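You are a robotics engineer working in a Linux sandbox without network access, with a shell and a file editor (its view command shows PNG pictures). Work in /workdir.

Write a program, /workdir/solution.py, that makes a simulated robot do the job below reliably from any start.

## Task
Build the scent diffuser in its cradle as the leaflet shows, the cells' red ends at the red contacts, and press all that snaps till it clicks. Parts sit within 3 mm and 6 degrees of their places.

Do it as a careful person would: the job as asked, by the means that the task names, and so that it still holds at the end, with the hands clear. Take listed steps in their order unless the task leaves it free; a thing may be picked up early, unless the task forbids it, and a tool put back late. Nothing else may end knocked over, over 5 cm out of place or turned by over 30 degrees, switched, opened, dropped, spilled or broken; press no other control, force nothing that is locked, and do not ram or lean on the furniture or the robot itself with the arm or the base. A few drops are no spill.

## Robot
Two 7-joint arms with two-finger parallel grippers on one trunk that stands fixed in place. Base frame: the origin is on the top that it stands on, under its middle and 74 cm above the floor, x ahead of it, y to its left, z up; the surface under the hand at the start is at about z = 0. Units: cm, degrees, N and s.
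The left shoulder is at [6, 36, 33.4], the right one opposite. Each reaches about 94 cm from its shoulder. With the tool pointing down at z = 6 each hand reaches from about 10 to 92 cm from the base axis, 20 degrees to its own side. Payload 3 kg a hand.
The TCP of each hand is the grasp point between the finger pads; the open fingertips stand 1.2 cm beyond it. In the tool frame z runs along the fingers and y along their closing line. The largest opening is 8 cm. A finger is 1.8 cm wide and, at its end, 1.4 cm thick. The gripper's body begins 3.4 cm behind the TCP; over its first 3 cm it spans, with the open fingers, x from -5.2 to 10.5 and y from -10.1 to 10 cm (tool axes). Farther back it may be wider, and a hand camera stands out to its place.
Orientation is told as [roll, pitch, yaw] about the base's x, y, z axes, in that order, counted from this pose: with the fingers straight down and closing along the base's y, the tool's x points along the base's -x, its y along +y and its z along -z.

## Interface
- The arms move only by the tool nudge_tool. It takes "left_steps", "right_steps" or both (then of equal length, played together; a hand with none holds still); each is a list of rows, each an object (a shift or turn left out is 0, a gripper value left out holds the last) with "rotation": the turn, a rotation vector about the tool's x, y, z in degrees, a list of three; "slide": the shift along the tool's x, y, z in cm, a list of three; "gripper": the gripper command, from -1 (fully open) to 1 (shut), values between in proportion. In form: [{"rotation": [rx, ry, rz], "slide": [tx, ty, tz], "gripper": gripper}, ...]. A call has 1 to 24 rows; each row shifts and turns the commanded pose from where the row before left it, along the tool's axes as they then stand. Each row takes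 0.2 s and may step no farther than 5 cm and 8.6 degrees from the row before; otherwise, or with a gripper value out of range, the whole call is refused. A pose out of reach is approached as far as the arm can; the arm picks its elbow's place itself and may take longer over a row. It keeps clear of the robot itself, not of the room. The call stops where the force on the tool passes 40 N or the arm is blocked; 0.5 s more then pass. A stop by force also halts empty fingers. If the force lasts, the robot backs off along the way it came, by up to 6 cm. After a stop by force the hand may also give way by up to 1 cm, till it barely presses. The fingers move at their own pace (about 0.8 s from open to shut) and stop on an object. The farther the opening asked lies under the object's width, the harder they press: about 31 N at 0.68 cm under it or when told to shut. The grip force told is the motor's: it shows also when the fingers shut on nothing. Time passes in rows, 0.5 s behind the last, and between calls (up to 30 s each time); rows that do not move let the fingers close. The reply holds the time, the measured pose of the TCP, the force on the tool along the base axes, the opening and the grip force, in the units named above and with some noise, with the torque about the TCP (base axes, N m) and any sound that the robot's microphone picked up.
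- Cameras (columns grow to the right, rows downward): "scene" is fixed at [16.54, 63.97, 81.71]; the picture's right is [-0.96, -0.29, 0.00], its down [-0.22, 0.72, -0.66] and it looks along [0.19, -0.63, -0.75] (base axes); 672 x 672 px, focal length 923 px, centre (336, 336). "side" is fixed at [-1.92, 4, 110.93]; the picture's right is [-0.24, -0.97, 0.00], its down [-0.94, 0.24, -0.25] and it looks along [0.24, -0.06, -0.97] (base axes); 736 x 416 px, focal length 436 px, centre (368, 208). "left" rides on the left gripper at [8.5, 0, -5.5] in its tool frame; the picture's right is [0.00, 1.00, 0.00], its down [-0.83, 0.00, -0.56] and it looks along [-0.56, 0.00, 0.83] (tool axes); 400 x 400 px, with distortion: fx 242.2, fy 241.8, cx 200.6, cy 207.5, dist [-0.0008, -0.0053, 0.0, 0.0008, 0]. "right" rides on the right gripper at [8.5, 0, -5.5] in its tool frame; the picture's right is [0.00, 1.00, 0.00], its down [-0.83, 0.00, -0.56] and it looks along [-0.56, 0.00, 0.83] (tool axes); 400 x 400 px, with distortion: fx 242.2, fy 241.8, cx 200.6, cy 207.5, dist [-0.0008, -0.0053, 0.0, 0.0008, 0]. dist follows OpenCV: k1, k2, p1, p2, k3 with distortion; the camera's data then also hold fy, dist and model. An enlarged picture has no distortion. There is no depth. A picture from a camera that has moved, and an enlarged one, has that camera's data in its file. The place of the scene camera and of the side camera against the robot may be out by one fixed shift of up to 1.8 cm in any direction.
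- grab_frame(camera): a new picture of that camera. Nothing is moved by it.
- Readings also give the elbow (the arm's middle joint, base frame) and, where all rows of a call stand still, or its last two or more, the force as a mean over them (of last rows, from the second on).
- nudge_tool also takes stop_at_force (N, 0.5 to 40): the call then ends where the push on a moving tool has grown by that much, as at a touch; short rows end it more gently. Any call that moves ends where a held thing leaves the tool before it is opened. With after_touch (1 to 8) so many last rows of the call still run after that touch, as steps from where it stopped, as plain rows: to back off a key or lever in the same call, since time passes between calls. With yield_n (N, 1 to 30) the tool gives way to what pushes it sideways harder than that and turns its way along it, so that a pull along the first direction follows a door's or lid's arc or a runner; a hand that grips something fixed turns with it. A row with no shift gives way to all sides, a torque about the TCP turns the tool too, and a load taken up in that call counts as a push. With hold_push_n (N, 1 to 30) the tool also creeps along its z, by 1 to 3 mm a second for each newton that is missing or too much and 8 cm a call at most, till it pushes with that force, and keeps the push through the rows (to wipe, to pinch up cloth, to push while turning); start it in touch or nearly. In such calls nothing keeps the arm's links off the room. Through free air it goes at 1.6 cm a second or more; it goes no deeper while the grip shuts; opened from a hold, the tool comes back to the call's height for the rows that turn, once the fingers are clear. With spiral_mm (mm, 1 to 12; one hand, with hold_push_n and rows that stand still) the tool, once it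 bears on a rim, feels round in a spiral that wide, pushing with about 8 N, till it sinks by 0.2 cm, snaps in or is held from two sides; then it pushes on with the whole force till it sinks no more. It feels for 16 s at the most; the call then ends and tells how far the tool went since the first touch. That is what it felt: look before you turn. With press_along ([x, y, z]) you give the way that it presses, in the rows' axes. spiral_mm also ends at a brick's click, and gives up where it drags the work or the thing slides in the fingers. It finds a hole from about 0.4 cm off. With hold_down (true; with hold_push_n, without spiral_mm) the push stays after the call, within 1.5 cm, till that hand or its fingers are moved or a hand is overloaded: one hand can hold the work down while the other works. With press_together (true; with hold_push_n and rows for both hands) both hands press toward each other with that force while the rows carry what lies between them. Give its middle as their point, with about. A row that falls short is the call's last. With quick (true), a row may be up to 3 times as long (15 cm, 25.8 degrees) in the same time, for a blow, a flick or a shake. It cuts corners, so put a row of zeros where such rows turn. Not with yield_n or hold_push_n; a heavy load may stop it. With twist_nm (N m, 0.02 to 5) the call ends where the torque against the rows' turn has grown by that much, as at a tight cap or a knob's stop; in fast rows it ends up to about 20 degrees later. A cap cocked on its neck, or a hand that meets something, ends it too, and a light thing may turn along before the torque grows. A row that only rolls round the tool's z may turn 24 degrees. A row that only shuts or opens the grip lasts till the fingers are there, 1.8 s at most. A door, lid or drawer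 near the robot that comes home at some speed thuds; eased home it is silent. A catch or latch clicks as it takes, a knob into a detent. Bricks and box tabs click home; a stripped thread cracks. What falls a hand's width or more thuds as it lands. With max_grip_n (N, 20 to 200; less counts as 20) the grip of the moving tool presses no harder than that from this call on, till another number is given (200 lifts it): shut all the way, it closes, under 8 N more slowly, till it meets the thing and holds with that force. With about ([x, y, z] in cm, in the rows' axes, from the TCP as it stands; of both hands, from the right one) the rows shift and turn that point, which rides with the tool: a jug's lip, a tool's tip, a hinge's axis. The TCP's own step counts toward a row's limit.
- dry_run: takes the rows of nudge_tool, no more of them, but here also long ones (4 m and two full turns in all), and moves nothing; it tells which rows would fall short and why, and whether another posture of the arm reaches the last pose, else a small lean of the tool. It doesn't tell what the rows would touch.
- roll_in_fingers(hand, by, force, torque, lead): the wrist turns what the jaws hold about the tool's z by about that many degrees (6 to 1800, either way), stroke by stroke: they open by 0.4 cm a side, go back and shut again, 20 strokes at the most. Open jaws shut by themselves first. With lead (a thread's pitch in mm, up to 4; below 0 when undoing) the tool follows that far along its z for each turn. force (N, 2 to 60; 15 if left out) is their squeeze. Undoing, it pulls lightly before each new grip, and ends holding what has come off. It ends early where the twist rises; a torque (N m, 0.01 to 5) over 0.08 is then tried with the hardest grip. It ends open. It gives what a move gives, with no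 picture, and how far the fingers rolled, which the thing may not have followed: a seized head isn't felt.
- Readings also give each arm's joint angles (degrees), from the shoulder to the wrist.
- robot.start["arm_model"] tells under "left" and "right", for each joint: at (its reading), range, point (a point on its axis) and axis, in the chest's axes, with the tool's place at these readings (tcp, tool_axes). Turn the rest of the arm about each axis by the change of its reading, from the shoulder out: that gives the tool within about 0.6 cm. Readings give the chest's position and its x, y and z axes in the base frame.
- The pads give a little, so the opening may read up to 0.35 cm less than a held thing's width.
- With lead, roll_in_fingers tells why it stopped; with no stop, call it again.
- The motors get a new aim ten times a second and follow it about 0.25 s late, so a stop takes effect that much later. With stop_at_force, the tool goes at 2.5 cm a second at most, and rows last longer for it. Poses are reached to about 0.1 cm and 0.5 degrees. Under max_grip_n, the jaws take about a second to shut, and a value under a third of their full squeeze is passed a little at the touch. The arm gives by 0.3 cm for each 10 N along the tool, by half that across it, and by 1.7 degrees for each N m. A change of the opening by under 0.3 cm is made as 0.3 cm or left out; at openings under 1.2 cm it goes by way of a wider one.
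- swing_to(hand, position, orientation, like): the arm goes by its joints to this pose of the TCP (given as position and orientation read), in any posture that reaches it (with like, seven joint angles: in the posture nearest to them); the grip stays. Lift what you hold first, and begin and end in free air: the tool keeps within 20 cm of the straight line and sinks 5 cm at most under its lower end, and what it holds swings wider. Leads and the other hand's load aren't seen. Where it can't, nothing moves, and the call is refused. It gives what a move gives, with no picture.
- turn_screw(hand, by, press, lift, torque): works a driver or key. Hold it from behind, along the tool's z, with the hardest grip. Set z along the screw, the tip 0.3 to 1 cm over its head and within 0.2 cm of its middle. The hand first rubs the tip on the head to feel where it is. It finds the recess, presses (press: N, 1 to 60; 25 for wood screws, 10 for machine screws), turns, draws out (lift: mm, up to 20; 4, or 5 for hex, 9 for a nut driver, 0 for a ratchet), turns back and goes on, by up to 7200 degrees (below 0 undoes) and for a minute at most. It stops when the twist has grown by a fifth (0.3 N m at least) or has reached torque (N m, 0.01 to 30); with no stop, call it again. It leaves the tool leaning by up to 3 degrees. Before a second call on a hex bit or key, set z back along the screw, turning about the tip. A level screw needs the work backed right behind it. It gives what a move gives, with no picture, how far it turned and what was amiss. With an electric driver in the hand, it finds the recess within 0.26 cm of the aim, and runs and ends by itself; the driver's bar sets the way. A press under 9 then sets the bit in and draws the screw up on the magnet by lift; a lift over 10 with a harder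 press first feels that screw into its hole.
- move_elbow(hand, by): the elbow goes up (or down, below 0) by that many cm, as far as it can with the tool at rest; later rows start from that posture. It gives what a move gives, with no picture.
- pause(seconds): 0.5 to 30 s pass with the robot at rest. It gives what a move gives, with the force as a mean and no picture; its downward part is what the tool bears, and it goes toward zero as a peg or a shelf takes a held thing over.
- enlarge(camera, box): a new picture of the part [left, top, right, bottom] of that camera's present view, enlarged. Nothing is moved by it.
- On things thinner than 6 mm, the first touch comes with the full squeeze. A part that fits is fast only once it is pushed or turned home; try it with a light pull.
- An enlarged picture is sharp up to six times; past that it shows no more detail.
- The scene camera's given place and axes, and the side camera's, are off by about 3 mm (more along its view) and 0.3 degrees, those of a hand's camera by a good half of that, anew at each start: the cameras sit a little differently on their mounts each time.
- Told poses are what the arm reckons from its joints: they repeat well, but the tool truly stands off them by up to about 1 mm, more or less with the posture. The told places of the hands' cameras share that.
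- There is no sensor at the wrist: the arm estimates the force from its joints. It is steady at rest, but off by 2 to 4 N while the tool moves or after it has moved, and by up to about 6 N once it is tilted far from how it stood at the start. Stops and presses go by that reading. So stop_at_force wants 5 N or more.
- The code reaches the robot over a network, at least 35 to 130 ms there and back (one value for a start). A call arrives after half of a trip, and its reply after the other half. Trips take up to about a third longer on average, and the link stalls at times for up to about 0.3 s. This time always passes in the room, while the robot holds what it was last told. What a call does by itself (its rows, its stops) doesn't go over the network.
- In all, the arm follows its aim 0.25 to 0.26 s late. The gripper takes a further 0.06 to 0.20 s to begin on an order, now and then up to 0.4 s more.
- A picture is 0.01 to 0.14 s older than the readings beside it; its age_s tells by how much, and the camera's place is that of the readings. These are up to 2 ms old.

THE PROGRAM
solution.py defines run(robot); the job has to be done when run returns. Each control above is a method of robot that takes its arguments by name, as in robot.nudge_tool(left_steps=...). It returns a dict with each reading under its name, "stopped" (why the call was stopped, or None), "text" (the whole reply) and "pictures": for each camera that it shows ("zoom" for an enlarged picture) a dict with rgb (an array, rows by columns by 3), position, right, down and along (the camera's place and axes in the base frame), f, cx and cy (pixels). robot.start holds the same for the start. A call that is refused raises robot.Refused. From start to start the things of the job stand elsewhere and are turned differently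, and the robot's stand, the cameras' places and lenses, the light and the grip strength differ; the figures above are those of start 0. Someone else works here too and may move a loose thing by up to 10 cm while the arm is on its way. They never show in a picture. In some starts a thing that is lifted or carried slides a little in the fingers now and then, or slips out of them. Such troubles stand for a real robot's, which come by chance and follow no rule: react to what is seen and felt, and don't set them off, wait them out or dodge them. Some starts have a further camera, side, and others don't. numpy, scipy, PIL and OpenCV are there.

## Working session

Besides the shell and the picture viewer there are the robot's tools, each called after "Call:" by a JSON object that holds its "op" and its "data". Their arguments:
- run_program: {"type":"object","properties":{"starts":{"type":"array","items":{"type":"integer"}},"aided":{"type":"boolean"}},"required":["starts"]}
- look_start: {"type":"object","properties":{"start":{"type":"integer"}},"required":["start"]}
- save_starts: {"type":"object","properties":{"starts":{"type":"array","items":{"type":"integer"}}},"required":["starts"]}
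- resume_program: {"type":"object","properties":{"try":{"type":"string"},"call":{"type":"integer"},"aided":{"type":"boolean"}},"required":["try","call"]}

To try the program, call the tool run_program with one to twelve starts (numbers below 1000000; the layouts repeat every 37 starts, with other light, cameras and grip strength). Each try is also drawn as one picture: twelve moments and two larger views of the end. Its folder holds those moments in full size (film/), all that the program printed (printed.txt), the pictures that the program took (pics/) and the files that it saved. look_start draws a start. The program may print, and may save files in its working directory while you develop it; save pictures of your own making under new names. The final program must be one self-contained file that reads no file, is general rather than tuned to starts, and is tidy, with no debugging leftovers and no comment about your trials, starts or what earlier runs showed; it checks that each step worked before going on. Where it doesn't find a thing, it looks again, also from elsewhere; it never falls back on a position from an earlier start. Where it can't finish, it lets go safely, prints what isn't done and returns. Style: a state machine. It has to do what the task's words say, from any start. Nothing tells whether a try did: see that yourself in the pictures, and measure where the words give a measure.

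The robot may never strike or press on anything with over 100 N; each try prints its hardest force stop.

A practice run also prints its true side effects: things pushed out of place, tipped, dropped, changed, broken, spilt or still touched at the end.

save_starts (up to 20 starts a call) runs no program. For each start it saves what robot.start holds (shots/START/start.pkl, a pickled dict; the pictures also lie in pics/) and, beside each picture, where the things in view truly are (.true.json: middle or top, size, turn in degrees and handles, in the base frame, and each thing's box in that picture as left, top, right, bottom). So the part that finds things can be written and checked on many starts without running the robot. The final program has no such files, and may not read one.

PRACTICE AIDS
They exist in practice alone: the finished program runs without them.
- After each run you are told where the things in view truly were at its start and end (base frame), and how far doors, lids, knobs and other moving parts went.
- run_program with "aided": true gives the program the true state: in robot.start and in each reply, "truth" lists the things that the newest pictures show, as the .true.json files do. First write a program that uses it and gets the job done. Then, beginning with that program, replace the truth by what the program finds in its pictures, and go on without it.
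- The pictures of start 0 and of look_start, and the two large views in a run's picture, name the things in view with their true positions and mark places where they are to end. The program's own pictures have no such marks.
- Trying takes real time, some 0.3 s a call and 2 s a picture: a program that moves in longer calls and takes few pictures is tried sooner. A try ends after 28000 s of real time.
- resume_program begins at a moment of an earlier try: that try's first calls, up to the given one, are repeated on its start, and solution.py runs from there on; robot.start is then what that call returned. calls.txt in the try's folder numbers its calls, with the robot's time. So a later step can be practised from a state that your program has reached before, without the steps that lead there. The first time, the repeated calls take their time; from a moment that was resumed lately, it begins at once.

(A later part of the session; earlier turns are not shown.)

```bash
cd /workdir && cat src/h_planning.py src/d_hand.py
```

```text
# ----------------------------------------------------------------------------
# Choosing grips, places and ways
# ----------------------------------------------------------------------------

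FINGER_PLAY = 0.7       # how much wider than a part the fingers open round it
STAGING_COST = 5.0      # of putting a part down on the way and taking it anew
LEANING_COST = 1.5      # of seating a part with the tool not upright
BLIND_COST = 2.5        # of a pickup from whose approach another thing hides the part
CARRYING_HEIGHT = 4.2   # of whatever is lowest on the hand
WAISTS = [(0, 99), (38, 99), (38, 62), (38, 54), (38, 46), (36, 38)]   # distances from the shoulder on a way
FRONTS = (-99, 26, 34)                                                 # and how far ahead of the trunk it keeps


@dataclass
class Nudge:
    """How far the tool may stand off a grip, since the closing fingers draw the part into it."""
    aside: float = 0
    skew: float = 0
    play: float = FINGER_PLAY
    lift: float = 0

    def cost(self):
        return abs(self.aside) / 2 + abs(self.skew) / 15 + 3 * (FINGER_PLAY - self.play) + 10 * self.lift

    def opening(self, width):
        cosine, sine = polar(1.0, abs(self.skew))
        return (width + 1.5 * FINGER_WIDTH * sine) / cosine + 2 * abs(self.aside) + self.play

    def applied(self, tools):
        turned = flat(yaw=self.skew) @ tools
        turned[..., 3] = tools[..., 3]
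        return raised(turned @ flat(y=self.aside), self.lift)


PLAIN = [Nudge()]
NARROW = PLAIN + [Nudge(play=0.4)]
NUDGES = NARROW + [Nudge(aside, skew) for aside in range(-3, 4) for skew in range(-24, 25, 8) if aside or skew]
SHALLOW = [Nudge(nudge.aside, nudge.skew, nudge.play, 0.3) for nudge in NUDGES]


@dataclass
class Pickup:
    cost: float
    hand: Hand
    thing: Thing
    twin: np.ndarray
    grip: Grip
    nudge: Nudge

    def origin(self):
        return self.thing.pose @ self.twin

    def tool(self):
        return self.nudge.applied(self.origin() @ self.grip.pose)

    def opening(self):
        return self.nudge.opening(self.grip.width)


@dataclass
class Destination:
    cost: float = np.inf
    pose: np.ndarray = None   # on the table, or for a seat the twin of it
    seat: bool = False


def effort(hand, tools, lift=5.0):
    """The cost of working at these tool poses and above them."""
    strain = np.maximum(hand.strain(tools), hand.strain(raised(tools, lift)))
    level, down = np.abs(tools[..., 2, 1]) < 0.45, -tools[..., 2, 2]
    cost = strain ** 2 / 2 + 4 * strain ** 16 + 4 * (1 - down) + hand.reluctance(tools)
    return np.where((strain < 1) & level & (down > 0.55), cost, np.inf)


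def tightness(near, tool, opening, least=0.1):
    """The cost of having little room at this tool pose."""
    boxes = hand_boxes(min(opening, WIDE_OPEN))
    corners = lowest_corners(boxes, tool)
    if corners[FINGERS].min() < -0.05 or corners[PALM].min() < 0.7:
        return np.inf
    gap = near.gap(boxes, tool) - least
    return np.inf if gap < 0 else 0.1 * max(0, 2 - gap) ** 2 + 5 * max(0, 1 - gap / 0.4) ** 2


def cheapest(options, default=None):
    return min((option for option in options if option and np.isfinite(option.cost)), key=lambda option: option.cost, default=default)


class Planner:
    """Plans one step of the leaflet for the bench as it is now."""

    def __init__(self, bench, hands, step):
        self.bench, self.hands, self.step, self.kind = bench, hands, step, step.kind
        self.twins = self.kind.twins
        if self.kind is SLEEVE and not bench.sleeve_trials:
            self.twins = np.vstack([self.twins, END_OVER_END @ self.twins])
        self.seatings = {}
        self.perched = next((thing for thing in bench.all_of(self.kind) if thing.perched), None)

    def pickups(self, thing, usable, nudges=PLAIN, doubt=ROOM_DOUBT):
        """For each of the usable hands and grips the best way to take the thing."""
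        near, own = self.bench.surroundings([thing.pose[:3, 3]], thing, doubt), thing.points()
        nudges = nudges[:len(NARROW)] if thing.perched or props_under(thing, self.bench.fixtures) else nudges
        top = np.r_[thing.pose[:2, 3], own[:, 2].max()]
        for hand, grip in usable:
            fitting = [nudge for nudge in nudges if nudge.opening(grip.width) < WIDE_OPEN]
            tools = np.array([nudge.applied(thing.pose @ self.twins @ grip.pose) for nudge in fitting])
            costs, best = effort(hand, tools) + [[nudge.cost()] for nudge in fitting], None
            for n, k in zip(*np.unravel_index(np.argsort(costs, axis=None), costs.shape)):
                if costs[n, k] >= (best.cost if best else np.inf):
                    break
                cost = costs[n, k] + tightness(near, tools[n, k], fitting[n].opening(grip.width), -0.25 if thing.perched else 0.1)
                if np.isfinite(cost) and fitting[n].aside:
                    cost += tightness(near, tools[n, k], grip.width) / 2
                if np.isfinite(cost) and gap_between(hand_boxes(grip.width)[PALM], tools[n, k], own) > 0.3:
                    cost += BLIND_COST * near.hide(top, (raised(tools[n, k], 3) @ CAMERA_MOUNT)[:3, 3])
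                    best = cheapest([best, Pickup(cost, hand, thing, self.twins[k], grip, fitting[n])])
            if best:
                yield best

    def seating(self, hand, grip):
        """The best twin of the seat for a part that is held so."""
        if (hand, grip) not in self.seatings:
            seat = raised(self.bench.seat(self.step), self.step.let_go)
            tools, near = seat @ self.kind.twins @ grip.pose, self.bench.surroundings([seat[:3, 3]], self.perched)
            costs, best = effort(hand, tools, self.step.depth + 4) + (0 if grip.final else np.inf), np.inf
            costs += (angle_between(grip.pose[:3, 2], -UP) > 1) * LEANING_COST
            for k in np.argsort(costs):
                costs[k] += tightness(near, tools[k], grip.width + FINGER_PLAY, -0.25) / 2 if costs[k] < best else np.inf
                best = min(best, costs[k])
            self.seatings[hand, grip] = Destination(best, self.kind.twins[costs.argmin()], True)
        return self.seatings[hand, grip]

    def onward(self, pose):
        """The hands and grips that get a part on from lying like this, each with what it costs after the pickup."""
        everything = list(itertools.product(self.hands, self.kind.grips))
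        if pose[2, 2] > 0.9:
            costs = {(hand, grip): self.seating(hand, grip).cost for hand, grip in everything}
            return {way: cost for way, cost in costs.items() if cost < min(costs.values()) + 3}
        return {(hand, grip): STAGING_COST + 2 for hand, grip in everything if -0.9 < grip.pose[2, 2] < -0.55 and not grip.final}

    def free_poses(self, rest):
        """Poses on the table with room round the part, and that room."""
        room = self.bench.room
        free = np.pad(room.bare[1:-1, 1:-1], 1)
        for thing in self.bench.placed() + self.bench.fixtures + self.bench.loose:
            free[room.grid.cells_under(thing.points())] = False
        space = ndimage.distance_transform_edt(free) * room.grid.cell
        rows, columns = np.nonzero(space[::7, ::7] > 3)
        places = np.array([flat(*place) for place in room.grid.places(7 * rows, 7 * columns)])
        poses = (places[:, None] @ np.array([flat(yaw=yaw) @ rest for yaw in range(0, 360, 20)])).reshape(-1, 4, 4)
        foot = self.kind.shape.skin[::len(self.kind.shape.skin) // 40 + 1]
        margin = room.grid.values_at(space, foot @ poses[:, :3, :3].transpose(0, 2, 1) + poses[:, None, :3, 3]).min(1)
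        return poses[margin > 2], margin[margin > 2]

    @cached_property
    def spots(self):
        """Free poses on the table, with a first guess of the cost of going on from each."""
        found = []
        for rest in self.kind.rests:
            poses, margin = self.free_poses(rest)
            guess = np.full(len(poses), np.inf)
            twins = self.kind.twins[::1 if self.kind.period else 3] if rest[2, 2] > 0.9 else [np.eye(4)]
            for ((hand, grip), cost), twin in itertools.product(self.onward(rest).items(), twins):
                guess = np.minimum(guess, effort(hand, poses @ (twin @ grip.pose)) + cost)
            found.append((poses, guess + 3 / margin))
        return [np.concatenate(column) for column in zip(*found)]

    def staging(self, hand, grip, origin):
        """The best place to put the part down so that it can be taken anew."""
        poses, guess = self.spots
        costs = guess + effort(hand, poses @ grip.pose) + 0.015 * np.linalg.norm(poses[:, :3, 3] - origin, axis=1)
        best = Destination()
        for _ in range(200):
            k = costs.argmin()
            if STAGING_COST + costs[k] >= best.cost:
                break
            near = self.bench.surroundings([poses[k, :3, 3]])
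            cost = STAGING_COST + costs[k] + tightness(near, poses[k] @ grip.pose, grip.width + 2, least=0.4)
            if cost < best.cost:
                onward = self.onward(poses[k])
                again = [pickup.cost + onward[pickup.hand, pickup.grip] for pickup in self.pickups(Thing(self.kind, poses[k]), onward)]
                cost += max(0, min(again, default=np.inf) - guess[k])
                best = cheapest([best, Destination(cost, poses[k])], best)
            costs[np.abs(poses - poses[k]).max((1, 2)) < 0.7] = np.inf
        return best

    def destination(self, hand, grip, origin, ceiling=np.inf):
        seating = self.seating(hand, grip)
        if min(seating.cost, ceiling) < STAGING_COST + 1:
            return seating
        return cheapest([seating, self.staging(hand, grip, origin)], seating)

    def best_of(self, options, at_work):
        """The pickup that costs least with all that has to follow it."""
        best, least = None, np.inf
        for pickup in sorted(options, key=lambda pickup: pickup.cost + min(self.seating(pickup.hand, pickup.grip).cost, 6)):
            cost = pickup.cost + 0.3 * (pickup.hand is not at_work)
            if cost < least:
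                cost += self.destination(pickup.hand, pickup.grip, pickup.thing.pose[:3, 3], least - cost).cost
            if cost < least:
                best, least = pickup, cost
        return best

    def best_pickup(self, at_work):
        """Bolder nudges are tried as long as no pickup is good enough; the last resort may brush the room."""
        things = [self.perched] if self.perched else self.bench.all_of(self.kind)
        everything, options = list(itertools.product(self.hands, self.kind.grips)), []
        for nudges, doubt, good_enough in [(PLAIN, ROOM_DOUBT, 4), (NUDGES, ROOM_DOUBT, 12), (SHALLOW, ROOM_DOUBT, 20), (NUDGES, -0.9, 0)]:
            options += [pickup for thing in things for pickup in self.pickups(thing, everything, nudges, doubt)]
            best = self.best_of(options, at_work)
            if best and best.cost < good_enough:
                break
        return best


def ways(bench, hand, goal, boxes, floor):
    """Clear ways to the goal, the lowest first. Each is a list of legs: up, in, round the shoulder, out and down."""
    a, b = hand.round_shoulder(hand.pose), hand.round_shoulder(goal)
    near = bench.surroundings([(max(FRONTS), goal[1, 3], 0)] + [pose[:3, 3] for pose in [hand.pose, *hand.arc(a, b)]])
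    short = apart(hand.pose, goal)[0] < 3
    floor = min(a[2], b[2]) if short else floor - min(lowest_corners(boxes, pose).min() - pose[2, 3] for pose in (hand.pose, goal))
    options = {}
    for front, waist in itertools.product(FRONTS, WAISTS):
        hubs = [hand.round_shoulder(flat(x=max(0, front - pose[0, 3])) @ pose) for pose in (hand.pose, goal)]
        detour = 0
        for hub, pose in zip(hubs, (hand.pose, goal)):
            hub[0] = np.clip(hub[0], *waist)
            detour += apart(hand.pose_at(*hub), pose)[0]
        for height in max(floor, min(a[2], b[2])) + np.arange(0, 40, 2.5):
            tops = np.array([a, *hubs, b])
            tops[:, 2] = np.maximum(tops[:, 2], height)
            options[round(height + 0.15 * detour, 3)] = [a, *tops, b]
    margin = min(1.5, *(near.gap(boxes, pose) for pose in (hand.pose, goal))) - 0.1
    for cost in sorted(options):
        legs = [hand.arc(start, end) for start, end in itertools.pairwise(options[cost]) if np.abs(end - start).max() > 0.01]
        poses = [hand.pose] + sum(legs, [])
        if hand.strain(np.array(poses[1:] or poses)).max() > max(1.02, hand.strain(hand.pose)):
            continue
        if all(near.gap(boxes, pose) > margin for pose in poses_between(poses)):
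            yield legs


def poses_between(corners):
    for start, end in itertools.pairwise(corners):
        count = int(np.ceil((apart(start, end) / (2.0, 10.0)).max()))
        yield from (shifted(start, step_between(start, end) * (k + 1) / count) for k in range(count))

# ----------------------------------------------------------------------------
# One arm with its gripper and camera
# ----------------------------------------------------------------------------

CAMERA_MOUNT = frame((8.5, 0, -5.5), turn((0, -34.216, 0)) @ turn((0, 0, 90)))
FINGERTIP, FINGER_WIDTH, WIDE_OPEN = 1.2, 1.8, 8.0
FINGER_EDGES = [((0.872, 0.913, -0.499), (0.826, 0.924, 0.999)), ((0.85, 0.785, -0.501), (-0.85, 0.786, -0.492)),
                ((0.738, 0.101, 1.107), (0.748, 0.8, 1.122)), ((-0.858, 0.05, -0.481), (-0.865, 0.699, -0.495))]
CAMERA_BOX = np.array([(3.0, -2.2, -9.5), (10.6, 2.2, -4.5)])
FINGERS, PALM = slice(0, 6), slice(6, 11)  # among the hand's boxes
WRIST_LENGTH, WRIST_OFFSET = 20.7, 8.8
WRIST_SWEEP = np.array([[(-15, -8, -27), (15, 8, -14.7)], [(-8, -15, -27), (8, 15, -14.7)]])   # at any roll
EASY_POSTURE = (-32, 0, 135, 0, 77, 0)      # the joints after the first, with the tool pointing down


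def finger_edges(opening):
    shape = Shape(0.05)
    for side, ends in itertools.product(SIDES, FINGER_EDGES):
        shape.line(*[(x, side * (opening / 2 + y), z) for x, y, z in ends], margin=0.08)
    return shape


def hand_shape(opening):
    """The gripper as boxes in the tool frame."""
    shape, gap = Shape(), opening / 2
    for side in SIDES:
        shape.block(both(FINGER_WIDTH / 2), (side * gap, side * (gap + 1.45)), (-0.6, FINGERTIP))
        shape.block(both(1.0), (side * (gap + 0.8), side * (gap + 2.1)), (-1.8, -0.6))
        shape.block(both(1.1), (side * (gap + 1.2), side * (gap + 2.65)), (-3.4, -1.8))
    shape.block(both(2.2), both(10.3), (-4.2, -3.4)).block(both(3.2), both(10.3), (-10.5, -4.2))
    shape.block((-5.2, -3.0), both(2.2), (-9.6, -5.4)).block(both(6.0), both(6.0), (-28.0, -10.5))
    return shape


@cache
def hand_boxes(opening):
    return np.array(hand_shape(opening).boxes + [CAMERA_BOX])


def tool_axes(yaw, lean=0.0):
    """Fingers down, then leaned about their closing line; a lean above 0 lifts the camera."""
    return turn((0, 0, yaw)) @ turn((0, lean, 0)) @ POINTING_DOWN


def tool_yaw(pose):
    return heading(pose[:3, 1]) - 90


def rows_along(start, poses, pace, twist=8.0):
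    rows = []
    for end in poses:
        step = step_between(start, end)
        count = int(np.ceil(max(np.linalg.norm(step[:3]) / pace, np.linalg.norm(step[3:]) / twist, 1e-3)))
        for k in range(count):
            axes = shifted(start, step * k / count)[:3, :3]
            rows.append({"slide": (step[:3] @ axes / count).tolist(), "rotation": (step[3:] @ axes / count).tolist()})
        start = end
    return rows


def apart(a, b):
    """Distance and angle between two poses."""
    return np.linalg.norm(step_between(a, b).reshape(2, 3), axis=1)


class Hand:
    def __init__(self, robot, side):
        self.robot, self.side, self.mount = robot, side, CAMERA_MOUNT
        self.shoulder = np.array(robot.start["chest position"]) + robot.start["arm_model"][side]["point"][0]
        self.outward = np.sign(self.shoulder[1])
        self.sense = robot.start["arm_model"][side]["axis"][0][2]
        self.roll_middle = -45.0 * self.outward
        self.clicked, self.dropped, self.shunned = False, False, []
        self.read(robot.start)
        self.lens = robot.start["pictures"][side]
        self.camera_shift = self.lens["position"] - (self.pose @ CAMERA_MOUNT)[:3, 3]

    def read(self, reply):
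        axes = Rotation.from_euler("xyz", reply[f"{self.side}_orientation"], degrees=True).as_matrix()
        self.pose = frame(reply[f"{self.side}_position"], axes @ POINTING_DOWN)
        self.opening = reply[f"{self.side}_gripper_width"]
        self.clicked |= any(word in str(reply.get("heard")) for word in ("snap", "click"))
        self.dropped |= "left the tool" in str(reply.get("stopped"))
        self.reply = reply
        return reply

    # Moving

    def send(self, rows, **options):
        """Plays the rows; tells whether they all ran."""
        for first in range(0, len(rows), 24):
            if self.read(self.robot.nudge_tool(**{f"{self.side}_steps": rows[first:first + 24]}, **options))["stopped"]:
                return False
        return True

    def follow(self, poses, pace=4.0, **options):
        return self.send(rows_along(self.pose, poses, pace), **options)

    def reach(self, pose, pace=2.0, within=0.025):
        """Goes to the pose and takes out what the joints' friction leaves."""
        for _ in range(4):
            if not self.follow([pose], pace) or (apart(self.pose, pose) < (within, 10 * within)).all():
                break
        return (apart(self.pose, pose) < (0.3, 2.0)).all()

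    def rise(self, by, pace=1.5):
        return self.follow([raised(self.pose, by)], pace)

    def swing_high(self, pose):
        """A move well above everything on the table."""
        return self.follow(self.arc(self.round_shoulder(self.pose), self.round_shoulder(pose)), 4.8)

    def push(self, force, rows=6, **options):
        """Pushes straight down, however the tool leans."""
        return self.send([{}] * rows, hold_push_n=force, press_along=(-self.pose[2, :3]).tolist(), **options)

    def open_to(self, opening, **options):
        return self.send([{"gripper": float(np.clip(1 - 2 * opening / WIDE_OPEN, -1, 1))}], **options)

    def rest(self, seconds=0.5):
        self.read(self.robot.pause(seconds=seconds))

    def move_elbow(self, by):
        self.read(self.robot.move_elbow(hand=self.side, by=by))

    def unwind(self, pose):
        """Brings the arm back to its easy posture, at a pose high in free air."""
        easy = np.array([self.sense * heading(pose[:2, 3] - self.shoulder[:2]), *EASY_POSTURE])
        if np.abs(self.reply[f"{self.side}_joint angles"] - easy).max() > 35 or apart(self.pose, pose)[0] > 3:
            orientation = Rotation.from_matrix(pose[:3, :3] @ POINTING_DOWN).as_euler("xyz", degrees=True)
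            self.read(self.robot.swing_to(hand=self.side, position=pose[:3, 3].tolist(),
                                          orientation=orientation.tolist(), like=easy.tolist()))

    # Reach

    def can_follow(self, poses):
        rows = rows_along(self.pose, poses, 400, 170)
        return f"{self.side} hand would fall short" not in self.robot.dry_run(**{f"{self.side}_steps": rows})

    def strain(self, poses):
        """How near these tool poses are to the limits, at 1, that the reach, the wrist's roll and the other arm set."""
        x, y, z, place = np.moveaxis(poses[..., :3, :], -1, 0)
        away = place - WRIST_LENGTH * z - self.shoulder
        ahead, aside, axial = ((away * axis).sum(-1) for axis in (x, y, z))
        distance = np.hypot(axial, np.hypot(ahead, aside) - WRIST_OFFSET)
        roll = wrapped(np.degrees(np.arctan2(-aside, -ahead)) - self.roll_middle)
        bearing = np.arctan2(*(place - self.shoulder).T[1::-1]).T
        twist = wrapped(np.degrees(np.arctan2(-y[..., 0], y[..., 1]) - bearing) - self.roll_middle)
        other_arm = np.hypot(away[..., 0], away[..., 1] + 2 * self.shoulder[1])
        return np.max([(46 - distance) / 26, (distance - 46) / 25, np.abs(roll) / 150, np.abs(twist) / 157,
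                       (46 - other_arm) / 24], axis=0)

    def reluctance(self, poses):
        """The cost of trying these tool poses again, or poses near those that have failed."""
        cost = 0
        for pose in self.shunned:
            shift = np.linalg.norm(poses[..., :3, 3] - pose[:3, 3], axis=-1)
            angle = np.degrees(np.linalg.norm(poses[..., :3, :3] - pose[:3, :3], axis=(-2, -1)) / np.sqrt(2))
            cost = cost + np.where((shift < 0.7) & (angle < 5), np.inf, 3.0 * ((shift < 3) & (angle < 20)))
        return cost

    def wrist_height(self, pose):
        """How high the forearm would end at this tool pose, with the wrist rolled as it is now."""
        roll = self.reply[f"{self.side}_joint angles"][6]
        return carry(pose, (*polar(WRIST_OFFSET, roll), -WRIST_LENGTH))[2]

    def round_shoulder(self, pose):
        """Distance and bearing from the shoulder, height, the wrist's roll and the tool's lean."""
        away = pose[:2, 3] - self.shoulder[:2]
        roll = self.roll_middle + wrapped(tool_yaw(pose) - heading(away) - self.roll_middle)
        lean = turn_of(turn((0, 0, -tool_yaw(pose))) @ pose[:3, :3] @ POINTING_DOWN)
        return np.r_[np.linalg.norm(away), heading(away), pose[2, 3], roll, lean]

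    def pose_at(self, distance, bearing, z, roll=0.0, *lean):
        axes = turn((0, 0, bearing + roll)) @ turn(lean or (0, 0, 0)) @ POINTING_DOWN
        return frame((*(self.shoulder[:2] + polar(distance, bearing)), z), axes)

    def arc(self, a, b):
        """Poses that swing round the shoulder between two places told as by round_shoulder."""
        count = int(np.ceil(max(abs(b[1] - a[1]) / 15, abs(b[3] - a[3]) / 30, 1)))
        return [self.pose_at(*(a + (b - a) * share)) for share in np.linspace(0, 1, count + 1)[1:]]

    # Seeing

    def body(self):
        return hand_shape(self.opening), self.pose

    def enlarge(self, corner, side):
        box = [int(pixel) for pixel in (*corner, *np.add(corner, side))]
        data = self.robot.enlarge(camera=self.side, box=box)["pictures"]["zoom"]
        axes = Rotation.from_matrix(np.c_[data["right"], data["down"], data["along"]]).as_matrix()
        pose = frame(data["position"] - self.camera_shift, axes) @ inverse(CAMERA_MOUNT) @ self.mount
        return Picture(data, pose, self.body())

    def quarters(self):
        half = len(self.lens["rgb"]) // 2
        return [self.enlarge(corner, half) for corner in itertools.product((0, half), repeat=2)]

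    def photograph(self, points, margin=0.3, tiles=2):
        """Enlarged pictures, at most tiles by tiles, of as many of the points as the camera sees."""
        view = Picture(self.lens, self.pose @ self.mount, self.body())
        pixels, depth = view.project(points)
        seen = view.shows(pixels) & (depth > 2)
        if not seen.any():
            return []
        pixels, border = pixels[seen], margin * view.f / np.median(depth[seen])
        low, high = np.maximum(pixels.min(0) - border, 0), np.minimum(pixels.max(0) + border, view.size)
        side = int(np.ceil(max((high - low).max() / tiles, view.size[0] / 6)))
        if (high - low).max() < view.size[0] / 3.5:
            side = max(side, int(np.ceil((high - low).max())))
        counts = np.ceil((high - low) / side - 1e-6).astype(int)
        pictures = []
        for cell in itertools.product(*map(range, counts)):
            corner = np.clip(np.round((low + high) / 2 + (cell - counts / 2) * side), 0, view.size - side)
            if (np.abs(pixels - corner - side / 2) < side / 2 + border / 2).all(1).any():
                pictures.append(self.enlarge(corner, side))
        return pictures

    def calibrate(self):
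        """Finds how the camera sits on its mount from where it sees the fingers."""
        edges, along = finger_edges(self.opening), self.pose[:3, :3] @ self.mount[:3, 2]
        points = carry(self.pose, edges.points)
        pictures = [picture for side in SIDES for picture in self.photograph(points[side * edges.points[:, 1] > 0], 0.5, 1)]
        cov = spread([0.1] * 3, [0.12] * 3)
        cov[:3, :3] += np.outer(along, along) * 0.04
        fit = fit_shape(edges, self.pose, cov, pictures)
        if fit.support > 0.45:
            self.mount = inverse(fit.pose) @ self.pose @ self.mount
        return fit.support > 0.45
```

```bash
cd /workdir && cat src/c_fitting.py dev/hooks.py dev/t_perch2.py dev/p_drop.py
```

```text
# ----------------------------------------------------------------------------
# Pictures, and fitting a shape's edges to them
# ----------------------------------------------------------------------------

class Picture:
    """One pinhole picture from a hand; the camera's pose has the axes right, down and along."""

    def __init__(self, data, pose, hand):
        self.rgb, self.pose, self.eye, self.hand = data["rgb"], pose, pose[:3, 3], hand
        self.f, self.centre = data["f"], np.array([data["cx"], data["cy"]]) - 0.5
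        self.size = np.array(self.rgb.shape[1::-1])

    @cached_property
    def soft(self):
        return cv2.GaussianBlur(self.rgb.astype(np.float32), (0, 0), 0.8)

    def project(self, points):
        local = (np.asarray(points, float) - self.eye) @ self.pose[:3, :3]
        depth = np.maximum(local[..., 2], 1e-3)
        return self.centre + self.f * local[..., :2] / depth[..., None], depth

    def shows(self, pixels, margin=0.0):
        return ((pixels >= margin) & (pixels <= self.size - 1 - margin)).all(-1)

    def sample(self, pixels, image=None):
        pixels = np.asarray(pixels, np.float32)
        return cv2.remap(self.soft if image is None else image, pixels[..., 0], pixels[..., 1],
                         cv2.INTER_LINEAR, borderMode=cv2.BORDER_REPLICATE)

    def on_plane(self, pixels, z):
        local = (np.asarray(pixels, float) - self.centre) / self.f
        rays = np.concatenate([local, np.ones_like(local[..., :1])], -1) @ self.pose[:3, :3].T
        return self.eye + rays * ((z - self.eye[2]) / np.minimum(rays[..., 2], -1e-6))[..., None]


@dataclass
class Fit:
    pose: np.ndarray
    cov: np.ndarray
    support: float = 0.0
    count: int = 0


@dataclass
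class Crossings:
    """For each visible edge point: the picture's edges across it, in cm, and how a step of the pose moves it."""
    offsets: np.ndarray
    strengths: np.ndarray
    levers: np.ndarray
    pixel: np.ndarray
    index: np.ndarray

    def agreement(self, steps, blur):
        width = np.maximum(blur, 1.1 * self.pixel).astype(np.float32)[:, None, None]
        moved = (self.levers @ steps.T).astype(np.float32)[:, None, :]
        miss = (self.offsets[:, :, None] - moved) / width
        return self.strengths[:, :, None] * np.exp(-0.5 * np.minimum(miss * miss, 50))


def visible_edges(shape, pose, eye, blockers):
    local_eye = carry(inverse(pose), eye)
    points, tangents = shape.edges(local_eye)
    index = np.flatnonzero(~shape.hides(points, local_eye))
    index = index[~hidden_by(blockers, carry(pose, points[index]), eye, 0.02)]
    return carry(pose, points[index]), tangents[index] @ pose[:3, :3].T, index


def edges_across(picture, pixels, normals, reach, keep=6):
    """The strongest edges within reach pixels along each normal: their offsets, and strengths from 0 to 1."""
    along = np.arange(-reach - 2, reach + 3)
    lines = pixels[:, None] + normals[:, None] * along[:, None]
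    sideways = normals[:, None, ::-1] * (1, -1)
    profile = sum(picture.sample(lines + k * sideways) for k in (-4, -2, 0, 2, 4)) / 5
    profile = np.sqrt(profile + 8) * 16
    slope = np.linalg.norm(profile[:, 2:] - profile[:, :-2], axis=2) / 2
    slope *= picture.shows(lines[:, 1:-1], 1)
    before, here, after = slope[:, :-2], slope[:, 1:-1], slope[:, 2:]
    floor = 1.2 + 2.0 * np.percentile(here, 35)
    strength = np.where((here > before) & (here >= after), here ** 3 / (here ** 3 + floor ** 3), 0)
    strength *= 0.75 + 0.25 * here / (here + 6 * floor)
    offset = along[2:-2] + 0.5 * (before - after) / np.minimum(before - 2 * here + after, -1e-6)
    best = np.argsort(-strength, axis=1)[:, :keep]
    return np.take_along_axis(offset, best, 1), np.take_along_axis(strength, best, 1)


def crossings(shape, pose, pictures, blockers, reach):
    found, seen = [], {}
    for picture in pictures:
        key = tuple(np.round(picture.eye, 1))
        if key not in seen:
            seen[key] = visible_edges(shape, pose, picture.eye, blockers)
        points, tangents, index = seen[key]
        pixels, depth = picture.project(points)
        run = (picture.project(points + 0.01 * tangents)[0] - pixels) * (depth / picture.f / 0.01)[:, None]
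        use = picture.shows(pixels, 4) & (np.linalg.norm(run, axis=1) > 0.25) & (depth > 2)
        if not use.any():
            continue
        points, pixels, pixel = points[use], pixels[use], depth[use] / picture.f
        normals = unit(run[use])[:, ::-1] * (1, -1)
        offsets, strengths = edges_across(picture, pixels, normals, int(np.clip(reach / np.median(pixel), 4, 70)))
        inward = -((pixels - picture.centre) * normals).sum(1) / picture.f
        push = np.c_[normals, inward] @ picture.pose[:3, :3].T
        levers = np.c_[push, np.radians(np.cross(points - pose[:3, 3], push))]
        found.append((offsets * pixel[:, None], strengths, levers, pixel, index[use]))
    if sum(len(item[0]) for item in found) < 8:
        return None
    offsets, strengths, levers, pixel, index = (np.concatenate(column) for column in zip(*found))
    return Crossings(offsets.astype(np.float32), strengths.astype(np.float32), levers, pixel, index)


def settle(cross, step, pull, prior, blurs):
    """Robust least squares on the step; pull is the way back to the expected pose, prior its information."""
    rows = np.arange(len(cross.pixel))
    information = prior
    for blur in blurs:
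        agreement = cross.agreement(step[None], blur)[:, :, 0]
        best = agreement.argmax(1)
        weight = agreement[rows, best] / (np.maximum(blur, 1.1 * cross.pixel) ** 2) * min(1.0, 120 / len(rows))
        weighted = cross.levers.T * weight
        information = prior + weighted @ cross.levers
        step = np.linalg.solve(information, weighted @ cross.offsets[rows, best] + prior @ pull)
    return step, information


def search(cross, cov, sway):
    """The step within the covariance that lays most edges on the picture's edges."""
    thin = slice(None, None, max(1, len(cross.pixel) // 220))
    some = Crossings(*(column[thin] for column in vars(cross).values()))
    root = np.linalg.cholesky(cov)
    dice = np.random.default_rng(0)
    tries = dice.normal(size=(900, 6)) * 1.2
    tries[0] = 0
    scale = 1.0
    while True:
        scale *= 0.45
        blur = 0.6 * scale * sway
        score = some.agreement(tries @ root.T, blur).max(1).mean(0) - 0.003 * (tries ** 2).sum(1)
        best = tries[np.argsort(-score)[:12]]
        if blur < 1.5 * np.median(some.pixel):
            return best[0] @ root.T
        tries = np.vstack([best, np.repeat(best, 35, axis=0) + dice.normal(size=(420, 6)) * scale])


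def fit_shape(shape, pose, cov, pictures, blockers=()):
    """The pose, near the expected one, at which the shape's edges lie on those of the pictures."""
    probe = crossings(shape, pose, pictures, blockers, 0.0)
    if probe is None:
        return Fit(pose, cov)
    sway = float(np.sqrt(np.einsum("ij,jk,ik->i", probe.levers, cov, probe.levers).mean()))
    found, prior = pose, np.linalg.inv(cov)
    for share in (1.0, 0.4):
        cross = crossings(shape, found, pictures, blockers, 3.2 * share * sway)
        if cross is None:
            return Fit(pose, cov)
        found = shifted(found, search(cross, share ** 2 * cov, share * sway))
    for width in (2.5, 1.5):
        cross = crossings(shape, found, pictures, blockers, 0.08)
        if cross is None:
            return Fit(pose, cov)
        blurs = np.median(cross.pixel) * np.linspace(width, 1.1, 6)
        step, information = settle(cross, np.zeros(6), step_between(found, pose), prior, blurs)
        found = shifted(found, step)
    support = cross.agreement(step[None], 1.5 * np.median(cross.pixel)).max(1).mean()
    return Fit(found, np.linalg.inv(information), float(support), len(cross.pixel))


def best_fit(fits, lead=0.0):
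    """The best supported of the fits; a later one has to be better by the lead."""
    return reduce(lambda best, fit: fit if fit.support > best.support + lead else best, fits)


# development instrumentation, appended to the sources
import time,pickle,sys,os
np.set_printoptions(precision=2,suppress=True,linewidth=220)
LOG=open('log.txt','w',buffering=1); G={'n':0,'shot':0,'t':0,'quiet':0}
def log(*a): print(*a,file=LOG)
def draw(pic,bodies,blockers):
    im=np.clip(pic.rgb[:,:,::-1]*1.3,0,255).astype(np.uint8).copy()
    for sh,po in bodies:
        u=pic.project(visible_edges(sh,po,pic.eye,blockers)[0])[0]
        for q in u[pic.shows(u)]: cv2.circle(im,(int(q[0]*16),int(q[1]*16)),12,(0,255,255),-1,cv2.LINE_AA,4)
    return im
def pack(p): return dict(rgb=cv2.imencode('.png',p.rgb)[1],f=p.f,cx=p.centre[0]+.5,cy=p.centre[1]+.5,pose=p.pose,tool=p.hand[1],side='',opening=2*abs(p.hand[0].boxes[0][:,1]).min())
TN={'diffuser chassis':'chassis','small fan':'fan','battery cell':'cell','diffuser cover':'cover','scented tube bundle':'tube bundle'}
SEEN={}
def tr(t): return f"{np.array(t['centre'])} y{t.get('yaw')} t{t.get('tilt')}"
def watch(r,call):
    b=G.get('b'); T=r.get('truth')
    if not T or not b: return
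    h=b.hand; names={}
    for t in T: names.setdefault(TN.get(t['name'],t['name']),[]).append(t)
    G['truth']=names; mine=None
    if h and h.side+'_position' in r: h.read(r)
    if h and b.todo and b.held is not None and b.step.kind.name in names:
        mine=min(names[b.step.kind.name],key=lambda t:np.linalg.norm(t['centre']-h.pose[:3,3]))
        loc=carry(inverse(h.pose),mine['centre'])
        if call=='nudge_tool':
            if G.get('loc') is not None and np.linalg.norm(loc-G['loc'])>.24: log(f"     ~ slid #{G['n']} t{G['t']:.1f} (held {G['t']-G['t0']:.1f}s) {G['state']} {G['loc']} -> {loc} {tr(mine)} w{h.opening} tcp{h.pose[:3,3]}"); G['loc']=loc
            if G.get('loc') is None: G['loc']=loc; G['t0']=G['t']
    elif b.held is None: G['loc']=None
    for n,ts in names.items():
        if n in('stock box','wedge cap','parts tray') or n not in [s.kind.name for s in LEAFLET]+['diffuser cradle','cradle','cell rack','leaflet']: continue
        old=SEEN.setdefault(n,[])
        for t in ts:
            if 'centre' not in t: continue
            c=np.array(t['centre']); full=len(old)>=(2 if n in('cell','fan retainer') else 1)
            d=[np.linalg.norm(c-o['centre']) for o in old]
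            if not full and min(d,default=9)>1: old.append(t); continue
            k=int(np.argmin(d))
            if t is mine: k=int(np.argmin([np.linalg.norm(h.pose[:3,3]-o['centre'])-99*o.get('mine',0) for o in old])); old[k]=dict(t,mine=1)
            elif old[k].get('mine'): old[k]=t
            elif d[k]>.45: log(f"     ~ moved #{G['n']} {G['state']} {n} {tr(old[k])} -> {tr(t)}"); old[k]=t
def told(b,name,at):
    ts=G.get('truth',{}).get(name)
    if not ts: return ''
    t=min(ts,key=lambda t:np.linalg.norm(t['centre']-at))
    return f"{carry(inverse(b.bench.work),t['centre'])} y{wrapped(t['yaw']-heading(b.bench.work[:3,0])):.0f} t{t['tilt']}"
def dump(b):
    B=b.bench; L=lambda ts:[(t.kind.name,t.pose) for t in ts]; R=B.room
    pickle.dump(dict(todo=len(b.todo),trials=B.sleeve_trials,work=B.work,loose=L(B.loose),fixtures=L(B.fixtures),built=L(B.built),room=(R.grid.pose,R.grid.cell,R.grid.size,R.bare,R.points.astype(np.float32)),hand=b.hand and b.hand.side,
        hands=[{k:v for k,v in vars(h).items() if k not in('robot','reply')} for h in b.hands],start={k:START[k] for k in('chest position','arm_model')}),open(f"state_{G['n']}.pkl",'wb'))
def restore(robot,path):
    D=min((pickle.load(open('/workdir/'+p.replace('/workdir/',''),'rb')) for p in path.split(',')),key=lambda D:sum(np.linalg.norm(h['pose'][:3,3]-robot.start[h['side']+'_position']) for h in D['hands'])); K={k.name:k for k in globals().values() if isinstance(k,Kind)}; L=lambda ts:[Thing(K[n],p) for n,p in ts]
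    r=Rec(robot); r.start=dict(robot.pause(seconds=.5),**D['start'],pictures={h['side']:h['lens'] for h in D['hands']}); START.update(D['start']); b=Builder(r); B=b.bench
    for h,d in zip(b.hands,D['hands']): vars(h).update(d); h.read(r.start); b.hand=h if h.side==D['hand'] else b.hand
    b.todo=b.todo[17-D['todo']:]; B.work,B.loose,B.fixtures,B.built=D['work'],L(D['loose']),L(D['fixtures']),L(D['built'])
    B.sleeve_trials=D.get('trials',[]); R=B.room=Room.__new__(Room); R.grid=Grid.__new__(Grid); R.grid.pose,R.grid.cell,R.grid.size,R.bare,R.points=D['room']; B.first_room=R
    return b
START={}
class Rec:
    def __init__(s,robot): s._r=robot; s.start=robot.start; s.Refused=robot.Refused
    def __getattr__(s,k):
        f=getattr(s._r,k)
        def g(**a):
            G['n']+=1; r=f(**a); G['t']=r.get('time_s',G['t'])
            extra={k:v for k,v in r.items() if not(k.startswith(('left_','right_','chest','left ','right ')) or k in('text','pictures','truth','time_s','stopped','stops so far','hardest press of base, trunk or arm so far','taken','elbow','head pan, tilt') or 'times; it has' in k or k.startswith('stopped in'))}
            if k=='dry_run':
                if 'fall short' in r['text']: log('     dry',len(list(a.values())[0]),r['text'].split('short: ')[1].split('; no clear')[0][:120])
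            elif r['stopped'] or extra or 'hold_push_n' in a:
                b=G.get('b'); h=b and b.hand; ex=''
                if h and k=='nudge_tool':
                    h.read(r); ex=f"F{np.array(r[h.side+'_wrist_force'])} w{h.opening}"
                    if b.seat is not None and b.held is not None and G['state']=='insert': ex+=f" off{(h.pose@b.held)[:3,3]-b.seat[:3,3]}"
                    elif G['state']=='press': ex+=f" z{h.pose[2,3]-b.seat[2,3]:.2f}"
                st=(r['stopped'] or '').split(';')[0].replace('the force on the tool changed by as much as was asked','touch').replace('stopped in ','')
                log('     #',G['n'],'push %g'%a['hold_push_n'] if 'hold_push_n' in a else '',st[:120],str(extra)[:200] if extra else '',ex)
            if G.get('trace') and G['b'].hand and k in('nudge_tool','move_elbow','swing_to'): s_=G['b'].hand.side; log('       >',G['n'],k[:5],sys._getframe(3).f_code.co_name,np.array(r[s_+'_position']),np.array(r[s_+'_orientation']).round().astype(int),np.array(r[s_+'_joint angles']).round().astype(int))
            watch(r,k)
            return r
        return g
_fit=fit_shape
def fit_shape(shape,pose,cov,pictures,blockers=()):
    F=_fit(shape,pose,cov,pictures,blockers)
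    F.args=(shape,pose,cov,pictures,blockers)
    fr=sys._getframe(1)
    if fr.f_code.co_name!='<genexpr>' and fr.f_code.co_name not in('fit_propped','fit_perched'): report(F,fr.f_code.co_name)
    return F
_best=best_fit
def best_fit(fits,lead=0.0):
    fits=list(fits); F=_best(fits,lead); who=sys._getframe(1).f_code.co_name
    if who not in('fit_resting','<genexpr>'): report(F,who,f" #{[f is F for f in fits].index(True)} of {np.array([f.support for f in fits])}" if F is not fits[0] or F.support<.45 else '')
    return F
def report(F,who,more=''):
    shape,pose,cov,pictures,blockers=F.args
    if G['state'] not in('survey',):
        G['shot']+=1; b=G['b']; tag=f"{G['shot']:03d}_{b.step.kind.name.split()[-1] if b.todo else 'end'}_{G['state']}_{who.split('_')[-1].strip('<>')}"
        d=step_between(pose,F.pose)
        if 'held' in who: d=(d.reshape(2,3)@b.hand.pose[:3,:3]).ravel()
        log(f"    {tag} s{F.support:.2f} n{F.count} p{len(pictures)} d{d}{more}")
        if pictures:
            ims=[draw(p,[(shape,F.pose)],blockers) for p in pictures]; c=min(3,len(ims)); ims+=[0*ims[0]]*(-len(ims)%c)
            cv2.imwrite(f'f{tag}.jpg',np.vstack([np.hstack(ims[i:i+c]) for i in range(0,len(ims),c)]))
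            pickle.dump((pose,cov,F.pose,F.support,[pack(p) for p in pictures],[(getattr(sh,'name',None),po) for sh,po in blockers],[(t.kind.name,t.pose) for t in b.bench.built]),open(f'f{tag}.pkl','wb'))
_perched=fit_perched
def fit_perched(kind,poses,pictures,blockers):
    t0=time.process_time(); F=_perched(kind,poses,pictures,blockers); b=G['b']; report(F,'perched',f' of {len(poses)} in {time.process_time()-t0:.0f}s')
    mid=carry(F.pose,(0,0,kind.height/2)); ts=SEEN.get(kind.name,[]); now=G.get('truth',{}).get(kind.name)
    log(f"  PERCH {kind.name.split()[-1]} s{F.support:.2f} at {mid} y{heading(F.pose[:3,0]):.0f} t{angle_between(F.pose[:3,2],UP):.0f} true",[tr(t) for t in now or ts],'' if now else 'unseen')
    pickle.dump(dict(kind=kind.name,poses=poses,pics=[pack(p) for p in pictures],others=[(t.kind.name,t.pose) for t in b.bench.placed()+b.bench.fixtures+b.bench.loose if t.kind is not kind or t not in b.bench.loose],truth=now or ts,seat=b.seat,lost=G.get('lost')),open(f"perch_{G['n']}.pkl",'wb'))
    return F
_perches=perches
def perches(lost,things): G['lost']=lost.pose; return _perches(lost,things)
_find=Finder.find
def find(self,kinds,*more):
    t0=time.process_time(); found=_find(self,kinds,*more); k=len([f for f in os.listdir('.') if f.startswith('survey')])
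    if k<12: pickle.dump([[pack(p) for p in self.pictures[i:i+4]] for i in range(0,len(self.pictures),4)],open('survey.pkl' if not k else f'survey{k}.pkl','wb'))
    pickle.dump([(t.kind.name,t.pose) for t in found],open(f'found{k}.pkl','wb'))
    log(f'  found {len(found)}/{len(kinds)} in {time.process_time()-t0:.0f}s',' '.join(f"{t.kind.name.split()[-1]}({t.pose[0,3]:.0f},{t.pose[1,3]:.0f}){t.rating:.2f}" for t in found))
    return found
Finder.find=find
def run(robot):
    START.update(robot.start); b=G['b']=restore(robot,RESUME) if RESUME else Builder(Rec(robot)); state=b.plan if RESUME else b.prepare; t0=time.time(); last=None
    if 'patch' in globals(): state=patch(b) or state
    while state:
        G['state']=state.__name__
        if b.todo and b.todo[0] is not last: last=b.todo[0]; log(f'== step {17-len(b.todo)} {last.kind.name} call {G["n"]} t {G["t"]:.0f} real {time.time()-t0:.0f}')
        try:
            name=state.__name__; kn=b.step.kind.name
            if name=='plan': dump(b)
            state=state()
            if name in('check','set_down'): log('    TRUE',kn,told(b,kn,b.hand.pose[:3,3]),'clicked' if b.hand.clicked else '')
            if name=='plan' and state==b.approach: p=b.pickup; T=p.tool(); log(f'  plan {b.step.kind.name.split()[-1]} {p.hand.side} cost {p.cost:.1f} at {T[:3,3]} yaw {tool_yaw(T):.0f} lean {angle_between(T[:3,2],-UP):.0f} final {p.grip.final} call {G["n"]}')
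            if name=='try_on': log('    TRIAL',np.round(b.bench.sleeve_trials,3).tolist(),told(b,'clear sleeve',b.hand.pose[:3,3]))
            if name=='carry': d=b.destination; log(f'  carry cost {d.cost:.1f}','seat' if d.seat else f'stage {d.pose[:3,3]}',b.hand.reply[b.hand.side+'_joint angles'])
        except Exception as m:
            if not isinstance(m,(Mishap,robot.Refused)): import traceback; log('  !! CRASH',traceback.format_exc())
            log(f'  !! {G["state"]}: {m} call {G["n"]} t {G["t"]:.0f}',b.hand and (b.hand.pose[:3,3],b.hand.opening,b.hand.reply[b.hand.side+'_joint angles'])); 
            state=b.after(m)
    log(f'END todo {len(b.todo)} call {G["n"]} t {G["t"]:.0f} real {time.time()-t0:.0f}')
    import resource; log('cpu',time.process_time(),'MB',resource.getrusage(0).ru_maxrss//1024)
from t_up import *
from multiprocessing import Pool
import time
def un(z): return Picture({**z,'rgb':cv2.imdecode(z['rgb'],1)},z['pose'],(hand_shape(z['opening']),z['tool']))
K={k.name:k for k in globals().values() if isinstance(k,Kind)}
def case(f):
    D=pickle.load(open(f,'rb')); D['kind']=K[D['kind']]; D['pics']=[un(z) for z in D['pics']]; D['others']=[Thing(K[n],p) for n,p in D['others']]; return D
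if __name__=='__main__':
    ims=[]
    for s,k in[(117,1),(123,1),(139,0),(82,0),(99,3),(88,0)]:
        fs=sorted(glob.glob(f'/workdir/runs/045_start{s}/perch_*.pkl'),key=lambda f:int(f.split('_')[-1][:-4])); D=case(fs[k]); c=min((np.array(t['centre']) for t in D['truth']),key=lambda c:np.linalg.norm(c-D['lost'][:3,3]))
        print(s,D['kind'].name,c,D['lost'][:3,3].round(1),len(D['poses']),len(D['pics']))
        ok=[p for p in D['pics'] if p.shows(p.project(c)[0],20)]
        for p in (ok+D['pics'])[:2]: ims.append(np.clip(p.rgb[...,::-1]*1.2,0,255).astype(np.uint8))
    mont(ims,6,210)
PATIENCE=28
def patch(b):
    rng=np.random.default_rng(int(abs(b.hands[0].pose[:3,3].sum())*1000)); done=set(); real=b.align; b.patience=PATIENCE
    first=rng.integers(0,12)
    def align():
        st,h=b.step,b.hand
        if st not in done:
            done.add(st)
            if LEAFLET.index(st)>=first and rng.random()<.5:
                off=rng.normal(size=2)*(.25 if rng.random()<.55 else 1.6)
                b.look_at_held(); h.follow([b.tool_over_seat(max(b.above_seat(),st.depth+2))],2.)
                goal=b.clear_above(shifted(b.tool_over_seat(st.depth+2+rng.uniform(0,1.)),(*off,0,0,0,rng.normal()*5)),.4)
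                h.follow([goal],2.); h.open_to(b.pickup.grip.width+1.2); h.rest(1.); h.dropped=True
                raise Mishap(f'TEST DROP {off}')
        return real()
    b.align=align
```

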